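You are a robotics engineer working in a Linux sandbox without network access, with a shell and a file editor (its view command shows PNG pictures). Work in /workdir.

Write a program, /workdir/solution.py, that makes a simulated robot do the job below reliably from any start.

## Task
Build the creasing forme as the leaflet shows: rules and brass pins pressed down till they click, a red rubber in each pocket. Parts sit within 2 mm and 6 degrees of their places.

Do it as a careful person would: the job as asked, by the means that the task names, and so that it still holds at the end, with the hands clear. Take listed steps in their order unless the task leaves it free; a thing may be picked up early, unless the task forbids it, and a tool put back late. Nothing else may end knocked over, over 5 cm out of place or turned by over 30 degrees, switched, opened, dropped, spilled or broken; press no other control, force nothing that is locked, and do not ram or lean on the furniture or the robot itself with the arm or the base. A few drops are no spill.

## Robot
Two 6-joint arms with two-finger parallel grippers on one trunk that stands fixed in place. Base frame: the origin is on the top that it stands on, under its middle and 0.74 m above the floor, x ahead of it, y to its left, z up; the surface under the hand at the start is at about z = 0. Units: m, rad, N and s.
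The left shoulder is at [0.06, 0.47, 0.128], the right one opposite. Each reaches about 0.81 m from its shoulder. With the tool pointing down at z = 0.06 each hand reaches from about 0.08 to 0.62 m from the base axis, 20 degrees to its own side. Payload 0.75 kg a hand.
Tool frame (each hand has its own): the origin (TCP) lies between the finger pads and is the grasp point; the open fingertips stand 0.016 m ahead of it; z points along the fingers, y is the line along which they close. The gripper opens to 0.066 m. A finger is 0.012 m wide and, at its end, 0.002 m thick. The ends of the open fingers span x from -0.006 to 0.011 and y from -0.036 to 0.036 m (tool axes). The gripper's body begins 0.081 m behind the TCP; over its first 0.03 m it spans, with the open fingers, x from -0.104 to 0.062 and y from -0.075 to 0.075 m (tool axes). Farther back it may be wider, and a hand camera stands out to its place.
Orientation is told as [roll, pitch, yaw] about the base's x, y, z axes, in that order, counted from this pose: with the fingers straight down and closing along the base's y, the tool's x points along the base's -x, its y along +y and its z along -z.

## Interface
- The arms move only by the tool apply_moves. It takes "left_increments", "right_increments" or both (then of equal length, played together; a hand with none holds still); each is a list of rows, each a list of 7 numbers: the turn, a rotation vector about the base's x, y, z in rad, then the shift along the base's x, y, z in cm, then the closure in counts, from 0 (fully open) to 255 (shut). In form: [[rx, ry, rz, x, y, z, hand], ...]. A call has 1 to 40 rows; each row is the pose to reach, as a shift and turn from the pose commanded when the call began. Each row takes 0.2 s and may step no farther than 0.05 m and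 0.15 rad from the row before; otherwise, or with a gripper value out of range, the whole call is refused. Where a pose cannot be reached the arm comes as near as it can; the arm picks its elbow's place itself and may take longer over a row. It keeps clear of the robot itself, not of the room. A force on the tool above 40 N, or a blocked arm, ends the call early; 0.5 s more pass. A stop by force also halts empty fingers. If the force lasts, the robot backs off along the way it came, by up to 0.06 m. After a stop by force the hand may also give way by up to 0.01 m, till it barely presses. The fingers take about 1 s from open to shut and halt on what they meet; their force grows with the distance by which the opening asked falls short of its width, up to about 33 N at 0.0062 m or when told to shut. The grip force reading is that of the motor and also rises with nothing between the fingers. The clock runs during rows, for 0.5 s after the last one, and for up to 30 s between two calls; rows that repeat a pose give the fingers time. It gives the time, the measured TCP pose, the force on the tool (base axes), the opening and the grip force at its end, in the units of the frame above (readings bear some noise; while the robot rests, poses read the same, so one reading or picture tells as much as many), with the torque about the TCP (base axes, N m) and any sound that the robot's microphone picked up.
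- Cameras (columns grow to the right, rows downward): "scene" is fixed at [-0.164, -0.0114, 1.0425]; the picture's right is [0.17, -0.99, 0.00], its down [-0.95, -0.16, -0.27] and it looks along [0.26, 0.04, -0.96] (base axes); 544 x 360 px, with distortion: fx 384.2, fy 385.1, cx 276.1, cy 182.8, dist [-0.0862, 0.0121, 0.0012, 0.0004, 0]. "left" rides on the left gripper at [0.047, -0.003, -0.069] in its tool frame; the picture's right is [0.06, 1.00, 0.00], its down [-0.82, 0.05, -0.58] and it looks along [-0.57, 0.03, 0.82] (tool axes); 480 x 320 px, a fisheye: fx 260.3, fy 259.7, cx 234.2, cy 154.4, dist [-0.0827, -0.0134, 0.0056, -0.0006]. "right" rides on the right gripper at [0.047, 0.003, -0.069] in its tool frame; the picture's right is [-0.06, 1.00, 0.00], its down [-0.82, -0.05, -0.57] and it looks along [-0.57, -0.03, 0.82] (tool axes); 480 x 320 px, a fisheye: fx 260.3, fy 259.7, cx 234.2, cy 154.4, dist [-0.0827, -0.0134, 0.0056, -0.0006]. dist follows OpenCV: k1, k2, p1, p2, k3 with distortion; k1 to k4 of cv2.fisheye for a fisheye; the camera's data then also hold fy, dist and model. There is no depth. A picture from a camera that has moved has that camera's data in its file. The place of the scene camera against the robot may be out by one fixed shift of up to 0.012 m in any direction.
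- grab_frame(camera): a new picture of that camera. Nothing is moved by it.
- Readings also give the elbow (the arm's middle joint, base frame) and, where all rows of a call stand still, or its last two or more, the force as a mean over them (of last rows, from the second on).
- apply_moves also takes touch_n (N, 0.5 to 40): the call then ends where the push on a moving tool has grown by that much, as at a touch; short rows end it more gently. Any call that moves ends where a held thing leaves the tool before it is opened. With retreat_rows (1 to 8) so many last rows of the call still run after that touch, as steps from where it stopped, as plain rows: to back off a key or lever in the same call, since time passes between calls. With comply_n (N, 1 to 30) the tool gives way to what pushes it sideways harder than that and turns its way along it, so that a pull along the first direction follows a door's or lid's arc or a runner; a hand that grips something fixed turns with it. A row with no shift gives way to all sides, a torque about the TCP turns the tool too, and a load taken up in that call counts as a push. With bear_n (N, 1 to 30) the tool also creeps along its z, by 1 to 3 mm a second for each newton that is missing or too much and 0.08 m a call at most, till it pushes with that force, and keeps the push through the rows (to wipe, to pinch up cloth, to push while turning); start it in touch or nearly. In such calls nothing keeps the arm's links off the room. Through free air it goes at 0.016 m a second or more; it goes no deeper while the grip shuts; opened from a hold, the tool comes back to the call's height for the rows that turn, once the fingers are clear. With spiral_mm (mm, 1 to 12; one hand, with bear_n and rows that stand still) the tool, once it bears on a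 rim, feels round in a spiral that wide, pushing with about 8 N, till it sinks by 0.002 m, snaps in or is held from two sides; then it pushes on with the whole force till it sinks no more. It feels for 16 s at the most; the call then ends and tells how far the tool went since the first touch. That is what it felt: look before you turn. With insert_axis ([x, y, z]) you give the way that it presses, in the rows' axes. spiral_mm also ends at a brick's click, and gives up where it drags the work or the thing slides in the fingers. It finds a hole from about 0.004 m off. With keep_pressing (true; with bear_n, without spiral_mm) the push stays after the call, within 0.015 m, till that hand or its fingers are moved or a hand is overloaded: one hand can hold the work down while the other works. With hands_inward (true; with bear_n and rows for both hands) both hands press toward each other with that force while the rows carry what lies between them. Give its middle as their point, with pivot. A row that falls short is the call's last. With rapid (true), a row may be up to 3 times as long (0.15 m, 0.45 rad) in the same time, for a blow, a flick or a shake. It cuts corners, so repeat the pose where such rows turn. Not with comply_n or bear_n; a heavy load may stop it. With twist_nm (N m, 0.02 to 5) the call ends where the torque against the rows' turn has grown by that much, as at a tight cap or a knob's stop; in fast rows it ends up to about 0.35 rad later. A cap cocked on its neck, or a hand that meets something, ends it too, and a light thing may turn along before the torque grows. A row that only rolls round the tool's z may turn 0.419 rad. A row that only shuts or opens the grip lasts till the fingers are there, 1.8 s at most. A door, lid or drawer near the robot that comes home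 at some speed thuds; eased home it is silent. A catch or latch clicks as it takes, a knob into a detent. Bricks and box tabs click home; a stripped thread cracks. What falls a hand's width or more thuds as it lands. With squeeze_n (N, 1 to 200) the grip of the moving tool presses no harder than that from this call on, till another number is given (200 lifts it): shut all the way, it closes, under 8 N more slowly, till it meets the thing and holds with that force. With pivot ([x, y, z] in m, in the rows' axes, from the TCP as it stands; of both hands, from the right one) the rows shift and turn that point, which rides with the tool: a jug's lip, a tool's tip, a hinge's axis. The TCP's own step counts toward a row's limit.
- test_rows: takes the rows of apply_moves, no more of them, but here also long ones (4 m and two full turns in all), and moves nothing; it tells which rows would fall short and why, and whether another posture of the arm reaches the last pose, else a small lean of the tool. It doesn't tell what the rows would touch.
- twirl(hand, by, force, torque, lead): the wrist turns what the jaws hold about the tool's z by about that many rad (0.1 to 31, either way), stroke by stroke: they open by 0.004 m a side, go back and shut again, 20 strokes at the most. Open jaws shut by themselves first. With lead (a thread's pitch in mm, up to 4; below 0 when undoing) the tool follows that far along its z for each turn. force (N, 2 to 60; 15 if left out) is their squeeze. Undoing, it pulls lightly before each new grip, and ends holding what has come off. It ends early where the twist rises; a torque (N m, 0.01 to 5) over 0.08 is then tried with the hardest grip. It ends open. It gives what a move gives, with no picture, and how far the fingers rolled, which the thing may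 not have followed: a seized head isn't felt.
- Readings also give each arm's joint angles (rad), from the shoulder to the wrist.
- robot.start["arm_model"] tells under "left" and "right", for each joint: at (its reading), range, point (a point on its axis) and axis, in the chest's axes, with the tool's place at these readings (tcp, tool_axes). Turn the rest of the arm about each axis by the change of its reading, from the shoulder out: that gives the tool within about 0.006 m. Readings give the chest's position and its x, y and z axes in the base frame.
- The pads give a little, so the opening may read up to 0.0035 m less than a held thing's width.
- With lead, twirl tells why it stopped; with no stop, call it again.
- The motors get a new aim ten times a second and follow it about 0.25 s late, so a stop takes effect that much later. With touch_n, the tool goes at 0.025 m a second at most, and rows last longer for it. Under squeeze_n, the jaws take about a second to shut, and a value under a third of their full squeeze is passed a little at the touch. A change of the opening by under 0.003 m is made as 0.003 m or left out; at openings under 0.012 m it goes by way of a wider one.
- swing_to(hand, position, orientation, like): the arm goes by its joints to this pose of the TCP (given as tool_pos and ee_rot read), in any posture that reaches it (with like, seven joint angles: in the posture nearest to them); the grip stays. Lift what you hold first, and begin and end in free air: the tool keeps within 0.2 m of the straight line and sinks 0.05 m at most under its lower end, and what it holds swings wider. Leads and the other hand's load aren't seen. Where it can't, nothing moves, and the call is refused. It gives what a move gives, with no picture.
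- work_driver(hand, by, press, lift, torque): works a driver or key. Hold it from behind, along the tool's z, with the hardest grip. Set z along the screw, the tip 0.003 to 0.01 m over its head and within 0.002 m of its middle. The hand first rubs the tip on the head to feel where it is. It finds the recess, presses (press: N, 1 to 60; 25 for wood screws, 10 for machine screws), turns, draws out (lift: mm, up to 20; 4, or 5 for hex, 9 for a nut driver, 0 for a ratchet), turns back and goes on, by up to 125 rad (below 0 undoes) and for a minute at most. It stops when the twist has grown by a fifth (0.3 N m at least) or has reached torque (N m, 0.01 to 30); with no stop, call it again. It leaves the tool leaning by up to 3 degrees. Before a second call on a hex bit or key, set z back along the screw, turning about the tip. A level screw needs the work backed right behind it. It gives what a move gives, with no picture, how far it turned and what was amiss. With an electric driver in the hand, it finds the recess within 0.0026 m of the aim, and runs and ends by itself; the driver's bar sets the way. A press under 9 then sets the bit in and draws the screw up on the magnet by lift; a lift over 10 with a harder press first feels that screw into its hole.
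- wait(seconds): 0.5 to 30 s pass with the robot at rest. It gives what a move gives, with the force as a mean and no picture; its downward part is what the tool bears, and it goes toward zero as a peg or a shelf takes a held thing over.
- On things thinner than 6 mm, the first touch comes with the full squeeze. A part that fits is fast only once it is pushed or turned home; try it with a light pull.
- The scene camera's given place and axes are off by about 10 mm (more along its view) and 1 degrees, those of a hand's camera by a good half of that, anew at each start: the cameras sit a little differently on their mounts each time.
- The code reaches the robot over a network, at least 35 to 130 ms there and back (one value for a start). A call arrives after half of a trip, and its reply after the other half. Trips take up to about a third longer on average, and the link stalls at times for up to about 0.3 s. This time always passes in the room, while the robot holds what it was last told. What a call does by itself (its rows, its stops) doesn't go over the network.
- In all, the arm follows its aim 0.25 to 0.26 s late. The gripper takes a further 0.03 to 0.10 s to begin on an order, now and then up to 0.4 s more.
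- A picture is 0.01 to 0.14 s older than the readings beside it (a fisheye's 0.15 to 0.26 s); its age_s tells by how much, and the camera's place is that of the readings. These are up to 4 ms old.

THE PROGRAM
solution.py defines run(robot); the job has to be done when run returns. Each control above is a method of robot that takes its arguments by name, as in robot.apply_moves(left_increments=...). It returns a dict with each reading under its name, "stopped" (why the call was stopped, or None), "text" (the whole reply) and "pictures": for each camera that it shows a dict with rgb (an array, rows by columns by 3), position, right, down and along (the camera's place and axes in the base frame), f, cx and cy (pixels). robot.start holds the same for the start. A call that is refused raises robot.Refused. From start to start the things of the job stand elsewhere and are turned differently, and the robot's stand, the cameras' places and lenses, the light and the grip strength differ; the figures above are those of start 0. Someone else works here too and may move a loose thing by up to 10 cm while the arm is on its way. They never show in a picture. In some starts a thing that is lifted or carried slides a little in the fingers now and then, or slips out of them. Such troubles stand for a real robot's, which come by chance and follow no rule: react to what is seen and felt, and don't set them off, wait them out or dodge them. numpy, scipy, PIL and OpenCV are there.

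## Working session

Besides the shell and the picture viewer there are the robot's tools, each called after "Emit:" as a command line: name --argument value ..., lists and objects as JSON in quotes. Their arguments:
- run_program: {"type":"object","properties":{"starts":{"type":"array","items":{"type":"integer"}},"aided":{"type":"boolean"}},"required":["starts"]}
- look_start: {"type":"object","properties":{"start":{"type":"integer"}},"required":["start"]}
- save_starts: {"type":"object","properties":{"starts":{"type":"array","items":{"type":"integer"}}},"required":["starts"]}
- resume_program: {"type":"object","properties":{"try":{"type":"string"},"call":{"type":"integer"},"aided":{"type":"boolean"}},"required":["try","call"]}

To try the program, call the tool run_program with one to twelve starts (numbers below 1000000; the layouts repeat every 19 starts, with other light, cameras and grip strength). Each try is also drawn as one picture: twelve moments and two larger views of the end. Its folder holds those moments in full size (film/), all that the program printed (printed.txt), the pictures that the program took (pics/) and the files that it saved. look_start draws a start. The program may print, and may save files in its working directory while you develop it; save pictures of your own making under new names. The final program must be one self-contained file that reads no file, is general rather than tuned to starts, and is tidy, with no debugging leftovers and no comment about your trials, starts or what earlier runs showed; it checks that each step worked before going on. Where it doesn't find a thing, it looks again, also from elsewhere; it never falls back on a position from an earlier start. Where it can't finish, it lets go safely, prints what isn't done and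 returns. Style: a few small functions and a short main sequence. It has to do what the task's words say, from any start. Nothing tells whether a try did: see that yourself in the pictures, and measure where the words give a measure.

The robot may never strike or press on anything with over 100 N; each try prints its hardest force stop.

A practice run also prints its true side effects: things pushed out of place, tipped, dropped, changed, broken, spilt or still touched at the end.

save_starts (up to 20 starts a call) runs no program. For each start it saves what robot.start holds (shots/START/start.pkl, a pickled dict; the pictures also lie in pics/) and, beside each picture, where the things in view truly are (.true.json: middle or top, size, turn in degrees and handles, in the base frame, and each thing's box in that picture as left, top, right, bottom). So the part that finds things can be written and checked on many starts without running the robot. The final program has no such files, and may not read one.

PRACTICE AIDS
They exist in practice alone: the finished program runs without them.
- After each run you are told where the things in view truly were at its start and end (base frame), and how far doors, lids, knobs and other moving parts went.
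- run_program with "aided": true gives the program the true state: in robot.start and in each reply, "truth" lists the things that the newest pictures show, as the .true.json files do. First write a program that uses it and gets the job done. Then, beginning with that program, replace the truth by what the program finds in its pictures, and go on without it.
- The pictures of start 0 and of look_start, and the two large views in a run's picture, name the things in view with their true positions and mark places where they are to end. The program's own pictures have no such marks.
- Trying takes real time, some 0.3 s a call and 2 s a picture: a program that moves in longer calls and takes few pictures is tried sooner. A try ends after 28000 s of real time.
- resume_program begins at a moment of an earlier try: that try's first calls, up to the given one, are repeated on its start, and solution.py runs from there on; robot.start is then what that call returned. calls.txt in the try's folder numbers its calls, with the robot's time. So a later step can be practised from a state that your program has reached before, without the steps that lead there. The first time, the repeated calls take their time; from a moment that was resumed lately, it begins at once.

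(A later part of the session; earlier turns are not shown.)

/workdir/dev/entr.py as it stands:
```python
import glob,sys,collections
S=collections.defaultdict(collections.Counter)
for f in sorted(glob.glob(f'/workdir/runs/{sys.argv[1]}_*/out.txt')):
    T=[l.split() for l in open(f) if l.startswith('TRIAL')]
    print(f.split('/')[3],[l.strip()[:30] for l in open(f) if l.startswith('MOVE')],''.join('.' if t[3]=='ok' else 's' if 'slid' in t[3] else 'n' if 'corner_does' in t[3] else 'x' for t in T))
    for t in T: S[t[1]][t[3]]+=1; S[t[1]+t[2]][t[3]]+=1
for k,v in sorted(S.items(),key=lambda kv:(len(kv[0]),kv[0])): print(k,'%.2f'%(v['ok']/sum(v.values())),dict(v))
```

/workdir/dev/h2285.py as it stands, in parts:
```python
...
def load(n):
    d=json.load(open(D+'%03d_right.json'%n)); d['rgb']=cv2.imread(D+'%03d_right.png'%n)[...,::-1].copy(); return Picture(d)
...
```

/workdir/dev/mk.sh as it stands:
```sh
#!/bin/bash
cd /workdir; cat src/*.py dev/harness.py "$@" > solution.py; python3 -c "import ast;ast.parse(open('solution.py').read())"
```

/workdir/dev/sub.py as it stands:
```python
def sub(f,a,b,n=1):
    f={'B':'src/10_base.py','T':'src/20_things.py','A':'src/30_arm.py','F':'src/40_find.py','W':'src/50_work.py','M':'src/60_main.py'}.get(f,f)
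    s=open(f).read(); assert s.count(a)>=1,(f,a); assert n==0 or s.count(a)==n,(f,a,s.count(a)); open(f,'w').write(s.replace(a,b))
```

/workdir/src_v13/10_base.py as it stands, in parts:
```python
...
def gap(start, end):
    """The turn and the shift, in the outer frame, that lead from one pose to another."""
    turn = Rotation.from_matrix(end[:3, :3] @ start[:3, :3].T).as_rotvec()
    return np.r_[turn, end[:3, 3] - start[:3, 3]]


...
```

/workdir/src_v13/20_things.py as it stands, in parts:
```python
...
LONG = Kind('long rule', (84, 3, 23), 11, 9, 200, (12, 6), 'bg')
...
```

Emit:
run_program --starts '[3802,3817,3810,3808,3801,3814,3805]' --aided true

```text
start 3802: the program ran to its end; ended at 2725 s after 2756 calls; force stops 0; side effects: none; picture: runs/057_start3802/film.png
truly, at the start (base frame, m): ejection rubber middle [0.091, -0.15, 0.009], turned -55.0 degrees; ejection rubber middle [0.017, -0.121, 0.009], turned -69.0 degrees; ejection rubber middle [0.017, -0.198, 0.009], turned -85.0 degrees; ejection rubber middle [0.09, -0.276, 0.009], turned -62.0 degrees; long creasing rule middle [0.169, 0.337, 0.022], turned -65.0 degrees; long creasing rule middle [0.184, 0.305, 0.022], turned -65.0 degrees; long creasing rule middle [0.199, 0.272, 0.022], turned -65.0 degrees; long creasing rule middle [0.214, 0.239, 0.022], turned -65.0 degrees; medium creasing rule middle [0.15, -0.26, 0.022], turned -79.0 degrees; medium creasing rule middle [0.186, -0.253, 0.022], turned -79.0 degrees; medium creasing rule middle [0.221, -0.246, 0.022], turned -79.0 degrees; medium creasing rule middle [0.256, -0.239, 0.022], turned -79.0 degrees; short creasing rule middle [0.165, -0.332, 0.022], turned -79.0 degrees; short creasing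 rule middle [0.2, -0.325, 0.022], turned -79.0 degrees; short creasing rule middle [0.236, -0.318, 0.022], turned -79.0 degrees; short creasing rule middle [0.271, -0.311, 0.022], turned -79.0 degrees
truly, at the end (base frame, m): ejection rubber middle [0.091, -0.15, 0.009], turned -55.0 degrees; ejection rubber middle [0.017, -0.121, 0.009], turned -69.0 degrees; ejection rubber middle [0.017, -0.198, 0.009], turned -85.0 degrees; ejection rubber middle [0.09, -0.276, 0.009], turned -62.0 degrees; long creasing rule middle [0.175, -0.05, 0.017], turned -90.0 degrees; long creasing rule middle [0.175, 0.01, 0.017], turned -90.0 degrees; long creasing rule middle [0.175, 0.05, 0.017], turned -90.0 degrees; long creasing rule middle [0.175, 0.11, 0.017], turned -90.0 degrees; medium creasing rule middle [0.15, -0.26, 0.022], turned -79.0 degrees; medium creasing rule middle [0.185, -0.253, 0.022], turned -79.0 degrees; medium creasing rule middle [0.221, -0.246, 0.022], turned -79.0 degrees; medium creasing rule middle [0.256, -0.239, 0.022], turned -79.0 degrees; short creasing rule middle [0.164, -0.332, 0.022], turned -79.0 degrees; short creasing rule middle [0.2, -0.326, 0.022], turned -79.0 degrees; short creasing rule middle [0.235, -0.319, 0.022], turned -79.0 degrees; short creasing rule middle [0.128, 0.03, 0.017], turned -90.0 degrees

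start 3817: the program ran to its end; ended at 2499 s after 2584 calls; force stops 0; side effects: none; picture: runs/057_start3817/film.png
truly, at the start (base frame, m): ejection rubber middle [0.022, -0.178, 0.009], turned -93.0 degrees; ejection rubber middle [-0.001, -0.224, 0.009], turned -92.0 degrees; ejection rubber middle [0.041, -0.32, 0.009], turned -92.0 degrees; ejection rubber middle [0.127, -0.348, 0.009], turned -127.0 degrees; long creasing rule middle [0.116, 0.317, 0.022], turned -99.0 degrees; long creasing rule middle [0.111, 0.281, 0.022], turned -99.0 degrees; long creasing rule middle [0.105, 0.245, 0.022], turned -99.0 degrees; long creasing rule middle [0.1, 0.21, 0.022], turned -99.0 degrees; medium creasing rule middle [0.207, -0.252, 0.022], turned -63.0 degrees; medium creasing rule middle [0.239, -0.236, 0.022], turned -63.0 degrees; medium creasing rule middle [0.271, -0.219, 0.022], turned -63.0 degrees; medium creasing rule middle [0.303, -0.203, 0.022], turned -63.0 degrees; short creasing rule middle [0.24, -0.318, 0.022], turned -63.0 degrees; short creasing rule middle [0.272, -0.302, 0.022], turned -63.0 degrees; short creasing rule middle [0.304, -0.286, 0.022], turned -63.0 degrees; short creasing rule middle [0.336, -0.269, 0.022], turned -63.0 degrees
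truly, at the end (base frame, m): ejection rubber middle [0.022, -0.178, 0.009], turned -93.0 degrees; ejection rubber middle [-0.001, -0.224, 0.009], turned -92.0 degrees; ejection rubber middle [0.041, -0.32, 0.009], turned -92.0 degrees; ejection rubber middle [0.127, -0.348, 0.009], turned -127.0 degrees; long creasing rule middle [0.175, 0.11, 0.017], turned -90.0 degrees; long creasing rule middle [0.175, -0.05, 0.017], turned -90.0 degrees; long creasing rule middle [0.175, 0.01, 0.017], turned -90.0 degrees; long creasing rule middle [0.175, 0.05, 0.017], turned -90.0 degrees; medium creasing rule middle [0.207, -0.252, 0.022], turned -63.0 degrees; medium creasing rule middle [0.239, -0.236, 0.022], turned -63.0 degrees; medium creasing rule middle [0.271, -0.219, 0.022], turned -63.0 degrees; medium creasing rule middle [0.303, -0.203, 0.022], turned -63.0 degrees; short creasing rule middle [0.272, -0.302, 0.022], turned -63.0 degrees; short creasing rule middle [0.304, -0.285, 0.022], turned -63.0 degrees; short creasing rule middle [0.337, -0.269, 0.022], turned -63.0 degrees; brass lay pin middle [0.026, 0.231, 0.022], turned -98.0 degrees

start 3810: the program ran to its end; ended at 2999 s after 2975 calls; force stops 0; side effects: none; picture: runs/057_start3810/film.png
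truly, at the start (base frame, m): ejection rubber middle [0.01, -0.221, 0.009], turned -114.0 degrees; ejection rubber middle [0.142, -0.185, 0.009], turned -132.0 degrees; ejection rubber middle [0.043, -0.31, 0.009], turned -79.0 degrees; ejection rubber middle [0.122, -0.261, 0.009], turned -100.0 degrees; long creasing rule middle [0.218, 0.372, 0.022], turned -72.0 degrees; long creasing rule middle [0.229, 0.338, 0.022], turned -72.0 degrees; long creasing rule middle [0.24, 0.303, 0.022], turned -72.0 degrees; long creasing rule middle [0.251, 0.269, 0.022], turned -72.0 degrees; medium creasing rule middle [0.243, -0.26, 0.022], turned -100.0 degrees; medium creasing rule middle [0.279, -0.266, 0.022], turned -100.0 degrees; medium creasing rule middle [0.314, -0.272, 0.022], turned -100.0 degrees; medium creasing rule middle [0.35, -0.278, 0.022], turned -100.0 degrees; short creasing rule middle [0.231, -0.332, 0.022], turned -100.0 degrees; short creasing rule middle [0.266, -0.339, 0.022], turned -100.0 degrees; short creasing rule middle [0.302, -0.345, 0.022], turned -100.0 degrees; short creasing rule middle [0.337, -0.351, 0.022], turned -100.0 degrees
truly, at the end (base frame, m): ejection rubber middle [0.01, -0.221, 0.009], turned -114.0 degrees; ejection rubber middle [0.142, -0.185, 0.009], turned -132.0 degrees; ejection rubber middle [0.043, -0.31, 0.009], turned -79.0 degrees; ejection rubber middle [0.122, -0.261, 0.009], turned -100.0 degrees; long creasing rule middle [0.175, -0.05, 0.017], turned -90.0 degrees; long creasing rule middle [0.175, 0.01, 0.017], turned -90.0 degrees; long creasing rule middle [0.175, 0.05, 0.017], turned -90.0 degrees; long creasing rule middle [0.175, 0.11, 0.017], turned -90.0 degrees; medium creasing rule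 middle [0.243, -0.26, 0.022], turned -100.0 degrees; medium creasing rule middle [0.279, -0.266, 0.022], turned -100.0 degrees; medium creasing rule middle [0.314, -0.272, 0.022], turned -100.0 degrees; medium creasing rule middle [0.35, -0.278, 0.022], turned -100.0 degrees; short creasing rule middle [0.128, 0.03, 0.017], turned -90.0 degrees; short creasing rule middle [0.266, -0.339, 0.022], turned -100.0 degrees; short creasing rule middle [0.302, -0.345, 0.022], turned -100.0 degrees; short creasing rule middle [0.337, -0.351, 0.022], turned -100.0 degrees

start 3808: the program ran to its end; ended at 2593 s after 2770 calls; force stops 0; side effects: none; picture: runs/057_start3808/film.png
truly, at the start (base frame, m): ejection rubber middle [-0.002, -0.167, 0.009], turned -61.0 degrees; ejection rubber middle [0.017, -0.253, 0.009], turned -126.0 degrees; ejection rubber middle [0.003, -0.297, 0.009], turned -104.0 degrees; ejection rubber middle [0.124, -0.249, 0.009], turned -115.0 degrees; long creasing rule middle [0.203, 0.369, 0.022], turned -64.0 degrees; long creasing rule middle [0.218, 0.336, 0.022], turned -64.0 degrees; long creasing rule middle [0.234, 0.304, 0.022], turned -64.0 degrees; long creasing rule middle [0.249, 0.271, 0.022], turned -64.0 degrees; medium creasing rule middle [0.235, -0.243, 0.022], turned -121.0 degrees; medium creasing rule middle [0.266, -0.262, 0.022], turned -121.0 degrees; medium creasing rule middle [0.297, -0.28, 0.022], turned -121.0 degrees; medium creasing rule middle [0.328, -0.298, 0.022], turned -121.0 degrees; short creasing rule middle [0.197, -0.307, 0.022], turned -121.0 degrees; short creasing rule middle [0.228, -0.325, 0.022], turned -121.0 degrees; short creasing rule middle [0.259, -0.344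, 0.022], turned -121.0 degrees; short creasing rule middle [0.29, -0.362, 0.022], turned -121.0 degrees
truly, at the end (base frame, m): ejection rubber middle [-0.002, -0.167, 0.009], turned -61.0 degrees; ejection rubber middle [0.017, -0.253, 0.009], turned -126.0 degrees; ejection rubber middle [0.003, -0.297, 0.009], turned -104.0 degrees; ejection rubber middle [0.124, -0.249, 0.009], turned -115.0 degrees; long creasing rule middle [0.175, 0.11, 0.017], turned -90.0 degrees; long creasing rule middle [0.175, -0.05, 0.017], turned -90.0 degrees; long creasing rule middle [0.175, 0.01, 0.017], turned -90.0 degrees; long creasing rule middle [0.175, 0.05, 0.017], turned -90.0 degrees; medium creasing rule middle [0.235, -0.243, 0.022], turned -121.0 degrees; medium creasing rule middle [0.266, -0.262, 0.022], turned -121.0 degrees; medium creasing rule middle [0.297, -0.28, 0.022], turned -121.0 degrees; medium creasing rule middle [0.328, -0.298, 0.022], turned -121.0 degrees; short creasing rule middle [0.228, -0.325, 0.022], turned -121.0 degrees; short creasing rule middle [0.259, -0.344, 0.022], turned -121.0 degrees; short creasing rule middle [0.29, -0.362, 0.022], turned -121.0 degrees; brass lay pin middle [0.156, 0.287, 0.022], turned -64.0 degrees

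start 3801: the program ran to its end; ended at 2558 s after 2781 calls; force stops 0; side effects: none; picture: runs/057_start3801/film.png
truly, at the start (base frame, m): ejection rubber middle [0.032, -0.115, 0.009], turned -63.0 degrees; ejection rubber middle [0.002, -0.272, 0.009], turned -66.0 degrees; ejection rubber middle [0.073, -0.222, 0.009], turned -53.0 degrees; ejection rubber middle [0.061, -0.329, 0.009], turned -67.0 degrees; long creasing rule middle [0.202, 0.383, 0.022], turned -54.0 degrees; long creasing rule middle [0.223, 0.354, 0.022], turned -54.0 degrees; long creasing rule middle [0.244, 0.325, 0.022], turned -54.0 degrees; long creasing rule middle [0.266, 0.296, 0.022], turned -54.0 degrees; medium creasing rule middle [0.176, -0.31, 0.022], turned -68.0 degrees; medium creasing rule middle [0.209, -0.297, 0.022], turned -68.0 degrees; medium creasing rule middle [0.242, -0.283, 0.022], turned -68.0 degrees; medium creasing rule middle [0.276, -0.27, 0.022], turned -68.0 degrees; short creasing rule middle [0.204, -0.379, 0.022], turned -68.0 degrees; short creasing rule middle [0.237, -0.365, 0.022], turned -68.0 degrees; short creasing rule middle [0.27, -0.352, 0.022], turned -68.0 degrees; short creasing rule middle [0.304, -0.338, 0.022], turned -68.0 degrees
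truly, at the end (base frame, m): ejection rubber middle [0.032, -0.115, 0.009], turned -63.0 degrees; ejection rubber middle [0.002, -0.272, 0.009], turned -66.0 degrees; ejection rubber middle [0.073, -0.222, 0.009], turned -53.0 degrees; ejection rubber middle [0.061, -0.329, 0.009], turned -67.0 degrees; long creasing rule middle [0.175, 0.11, 0.017], turned -90.0 degrees; long creasing rule middle [0.175, -0.05, 0.017], turned -90.0 degrees; long creasing rule middle [0.175, 0.01, 0.017], turned -90.0 degrees; long creasing rule middle [0.175, 0.05, 0.017], turned -90.0 degrees; medium creasing rule middle [0.176, -0.31, 0.022], turned -68.0 degrees; medium creasing rule middle [0.209, -0.297, 0.022], turned -68.0 degrees; medium creasing rule middle [0.243, -0.283, 0.022], turned -68.0 degrees; medium creasing rule middle [0.276, -0.27, 0.022], turned -68.0 degrees; short creasing rule middle [0.237, -0.365, 0.022], turned -68.0 degrees; short creasing rule middle [0.271, -0.352, 0.022], turned -68.0 degrees; short creasing rule middle [0.304, -0.338, 0.022], turned -68.0 degrees; brass lay pin middle [0.17, 0.296, 0.022], turned -53.0 degrees

start 3814: the program ran to its end; ended at 2486 s after 2692 calls; force stops 0; side effects: none; picture: runs/057_start3814/film.png
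truly, at the start (base frame, m): ejection rubber middle [0.335, 0.089, 0.009], turned 85.0 degrees; ejection rubber middle [0.34, 0.205, 0.009], turned 66.0 degrees; ejection rubber middle [0.356, 0.281, 0.009], turned 132.0 degrees; ejection rubber middle [0.283, 0.215, 0.009], turned 59.0 degrees; long creasing rule middle [0.256, -0.403, 0.022], turned 87.0 degrees; long creasing rule middle [0.258, -0.367, 0.022], turned 87.0 degrees; long creasing rule middle [0.26, -0.331, 0.022], turned 87.0 degrees; long creasing rule middle [0.262, -0.295, 0.022], turned 87.0 degrees; medium creasing rule middle [0.185, 0.166, 0.022], turned 69.0 degrees; medium creasing rule middle [0.151, 0.179, 0.022], turned 69.0 degrees; medium creasing rule middle [0.117, 0.192, 0.022], turned 69.0 degrees; medium creasing rule middle [0.084, 0.204, 0.022], turned 69.0 degrees; short creasing rule middle [0.211, 0.236, 0.022], turned 69.0 degrees; short creasing rule middle [0.177, 0.248, 0.022], turned 69.0 degrees; short creasing rule middle [0.143, 0.261, 0.022], turned 69.0 degrees; short creasing rule middle [0.11, 0.274, 0.022], turned 69.0 degrees
truly, at the end (base frame, m): ejection rubber middle [0.335, 0.089, 0.009], turned 85.0 degrees; ejection rubber middle [0.34, 0.205, 0.009], turned 66.0 degrees; ejection rubber middle [0.356, 0.281, 0.009], turned 132.0 degrees; ejection rubber middle [0.283, 0.215, 0.009], turned 59.0 degrees; long creasing rule middle [0.175, 0.0, 0.017], turned 90.0 degrees; long creasing rule middle [0.175, -0.06, 0.017], turned 90.0 degrees; long creasing rule middle [0.175, -0.1, 0.017], turned 90.0 degrees; long creasing rule middle [0.175, -0.16, 0.017], turned 90.0 degrees; medium creasing rule middle [0.185, 0.166, 0.022], turned 70.0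 degrees; medium creasing rule middle [0.151, 0.178, 0.022], turned 70.0 degrees; medium creasing rule middle [0.117, 0.191, 0.022], turned 70.0 degrees; medium creasing rule middle [0.084, 0.203, 0.022], turned 70.0 degrees; short creasing rule middle [0.211, 0.235, 0.022], turned 70.0 degrees; short creasing rule middle [0.177, 0.248, 0.022], turned 70.0 degrees; short creasing rule middle [0.222, -0.08, 0.018], turned 90.0 degrees; short creasing rule middle [0.109, 0.273, 0.022], turned 70.0 degrees

start 3805: the program crashed; ended at 82 s after 30 calls; force stops 0; side effects: none; picture: runs/057_start3805/film.png
truly, at the start (base frame, m): ejection rubber middle [0.562, 0.158, 0.009], turned 129.0 degrees; ejection rubber middle [0.562, 0.217, 0.009], turned 102.0 degrees; ejection rubber middle [0.598, 0.274, 0.009], turned 126.0 degrees; ejection rubber middle [0.541, 0.373, 0.009], turned 103.0 degrees; long creasing rule middle [0.36, -0.373, 0.022], turned 72.0 degrees; long creasing rule middle [0.371, -0.338, 0.022], turned 72.0 degrees; long creasing rule middle [0.382, -0.304, 0.022], turned 72.0 degrees; long creasing rule middle [0.393, -0.27, 0.022], turned 72.0 degrees; medium creasing rule middle [0.455, 0.27, 0.022], turned 89.0 degrees; medium creasing rule middle [0.419, 0.27, 0.022], turned 89.0 degrees; medium creasing rule middle [0.383, 0.271, 0.022], turned 89.0 degrees; medium creasing rule middle [0.347, 0.272, 0.022], turned 89.0 degrees; short creasing rule middle [0.457, 0.344, 0.022], turned 89.0 degrees; short creasing rule middle [0.421, 0.344, 0.022], turned 89.0 degrees; short creasing rule middle [0.385, 0.345, 0.022], turned 89.0 degrees; short creasing rule middle [0.349, 0.346, 0.022], turned 89.0 degrees
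truly, at the end (base frame, m): ejection rubber middle [0.562, 0.158, 0.009], turned 129.0 degrees; ejection rubber middle [0.562, 0.217, 0.009], turned 102.0 degrees; ejection rubber middle [0.598, 0.274, 0.009], turned 126.0 degrees; ejection rubber middle [0.541, 0.373, 0.009], turned 103.0 degrees; long creasing rule middle [0.36, -0.373, 0.022], turned 72.0 degrees; long creasing rule middle [0.371, -0.338, 0.022], turned 72.0 degrees; long creasing rule middle [0.382, -0.304, 0.022], turned 72.0 degrees; long creasing rule middle [0.393, -0.27, 0.022], turned 72.0 degrees; medium creasing rule middle [0.455, 0.27, 0.022], turned 89.0 degrees; medium creasing rule middle [0.419, 0.27, 0.022], turned 89.0 degrees; medium creasing rule middle [0.383, 0.271, 0.022], turned 89.0 degrees; medium creasing rule middle [0.347, 0.272, 0.022], turned 89.0 degrees; short creasing rule middle [0.457, 0.344, 0.022], turned 89.0 degrees; short creasing rule middle [0.421, 0.344, 0.022], turned 89.0 degrees; short creasing rule middle [0.385, 0.345, 0.022], turned 89.0 degrees; short creasing rule middle [0.349, 0.346, 0.022], turned 89.0 degrees
Traceback (most recent call last):
  File "solution.py", line 1656, in run
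    trials(arms, forme, racks, LONG, [(0, 0), (2, 0), (0, 0)], 24)
    ~~~~~~^^^^^^^^^^^^^^^^^^^^^^^^^^^^^^^^^^^^^^^^^^^^^^^^^^^^^^^^
  File "solution.py", line 1627, in trials
    say('MOVE', move.arm.side, move.cost, np.degrees(lean_of(move.grip)))
                ^^^^^^^^^^^^^
AttributeError: 'NoneType' object has no attribute 'side'
```

```bash
cd /workdir && python3 dev/entr.py 057 | sed 's/the_corner_//g;s/does_not_//;s/_over_the//' | cut -c1-160
```

```text
057_start3801 ['MOVE left 0.6134539181123171 7', 'MOVE right 0.08194858517997793'] s.........n.s...s....s..nn.s....n..n....nn...s..nns....s........sn....n.
057_start3802 ['MOVE left 0.5760962467316374 7', 'MOVE right 0.04026450686789938'] s.s......s..............nssn.s.sn...ns.n..s.nn.....n.n..s......s.n.....n
057_start3805 [] 
057_start3808 ['MOVE left 0.32680522522330685 ', 'MOVE right 0.02218876318159756'] .................................ss.....n...n..nn.......nnn..........n..
057_start3810 ['MOVE left 0.6408597197403714 7', 'MOVE right 0.02617889096504165'] ..s.......s..........s...s.nn..nnn.n...snn.sss.n.s.nn.s.........n.nnsnns
057_start3814 ['MOVE right 0.05851853711063082', 'MOVE left 1.4393765248267059 1'] ss..ss...n..ss..........s....nnnssnsns.nnn..n.sn...nnn..s.....ss.nn.nnn.
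057_start3817 ['MOVE left 0.21353548712923465 ', 'MOVE right 0.04958860723078891'] ..............ss....n....n..s....nns.n.n.n.....n.....n.nnsnn.n.n.....n..
lA 0.78 {'slid': 7, 'ok': 28, 'sink': 1}
lI 0.81 {'ok': 29, 'slid': 6, 'sink': 1}
lJ 0.86 {'ok': 31, 'sink': 1, 'slid': 4}
lK 0.97 {'ok': 35, 'slid': 1}
sA 0.57 {'sink': 23, 'ok': 41, 'slid': 8}
sI 0.51 {'sink': 24, 'ok': 37, 'slid': 11}
sJ 0.76 {'ok': 55, 'slid': 7, 'sink': 10}
sK 0.57 {'slid': 10, 'ok': 41, 'sink': 21}
lA00 0.75 {'slid': 5, 'ok': 18, 'sink': 1}
lA20 0.83 {'ok': 10, 'slid': 2}
lI00 0.75 {'ok': 18, 'slid': 5, 'sink': 1}
lI20 0.92 {'ok': 11, 'slid': 1}
lJ00 0.79 {'ok': 19, 'sink': 1, 'slid': 4}
lJ20 1.00 {'ok': 12}
lK00 0.96 {'ok': 23, 'slid': 1}
lK20 1.00 {'ok': 12}
sA00 0.75 {'ok': 18, 'sink': 5, 'slid': 1}
sA02 0.50 {'ok': 6, 'sink': 4, 'slid': 2}
sA10 0.54 {'sink': 9, 'slid': 2, 'ok': 13}
sA12 0.33 {'sink': 5, 'ok': 4, 'slid': 3}
sI00 0.62 {'ok': 15, 'slid': 3, 'sink': 6}
sI02 0.42 {'slid': 2, 'ok': 5, 'sink': 5}
sI10 0.46 {'sink': 10, 'slid': 3, 'ok': 11}
sI12 0.50 {'ok': 6, 'slid': 3, 'sink': 3}
sJ00 0.88 {'ok': 21, 'slid': 2, 'sink': 1}
sJ02 0.67 {'ok': 8, 'sink': 3, 'slid': 1}
sJ10 0.79 {'ok': 19, 'slid': 3, 'sink': 2}
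sJ12 0.58 {'ok': 7, 'slid': 1, 'sink': 4}
sK00 0.50 {'ok': 12, 'slid': 5, 'sink': 7}
sK02 0.50 {'ok': 6, 'sink': 5, 'slid': 1}
sK10 0.67 {'slid': 2, 'ok': 16, 'sink': 6}
sK12 0.58 {'sink': 3, 'ok': 7, 'slid': 2}
```

```bash
cd /workdir && PYTHONPATH=dev python3 - <<'E'
from sub import sub
sub('W', """                       [-3.0, -1.7, -1.0, 1, 1, 0.0, 0.0, -0.7, 2, 0.3],
                       [-3.0, 0.5, -1.7, 1, 1, 0.0, 0.8, -1.1, 4, -0.6],
                       [-3.0, 0.0, -2.8, 0, 1, 0.0, 0.0, -0.4, 5, -1.8],
                       [1.5, 0.0, -3.2, 0, 1, 1.3, 0.0, -0.3, 3, -1.8],
                       [1.2, 0.0, -4.2, 0, 0, 1.0, 0.0, -0.9, 4, -1.5]])""",
"""                       [-3.0, -1.7, -1.0, 1, 1, 0.0, 0.0, -2.4, 2, 0.3],
                       [-3.0, 0.5, -1.7, 1, 1, 0.0, 0.8, -2.8, 7, -0.6],
                       [-3.0, 0.0, -2.8, 0, 1, 0.0, 0.0, -1.6, 5, -1.8],
                       [1.5, 0.0, -3.2, 0, 1, 1.3, 0.0, -1.5, 3, -1.8],
                       [1.2, 0.0, -4.2, 0, 0, 1.0, 0.0, -1.8, 4, -1.5]])""")
sub('W', '''    """Leads the held part into the mouth of its seat; at some later attempts, by another corner."""''',
'''    """Leads the held part into the mouth of its seat; at some later attempts, by another corner.
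    A long rule is borne down more lightly, as its far corner would swing it in the fingers."""''')
sub('W', "    corner, lower = way @ (arm.load.size * [0.5, 0.5, 0]), 0\n", "    corner, lower, weight = way @ (arm.load.size * [0.5, 0.5, 0]), 0, 0.7 if arm.load is LONG else 1\n")
sub('W', "steps[:, 5:8] @ (frame[:3, :3] @ way).T", "steps[:, 5:8] * [1, 1, weight] @ (frame[:3, :3] @ way).T")
sub('T', "np.linalg.norm(gap(T, self.place)[3:]) < 0.09]", "np.linalg.norm(gap(T, self.place)[3:]) < 0.14]")
E
dev/mk.sh; grep -n "weight" src/50_work.py
```

```text
336:    corner, lower, weight = way @ (arm.load.size * [0.5, 0.5, 0]), 0, 0.7 if arm.load is LONG else 1
344:            arm.follow(targets, steps[:, 5:8] * [1, 1, weight] @ (frame[:3, :3] @ way).T, apply(frame, corner),
```

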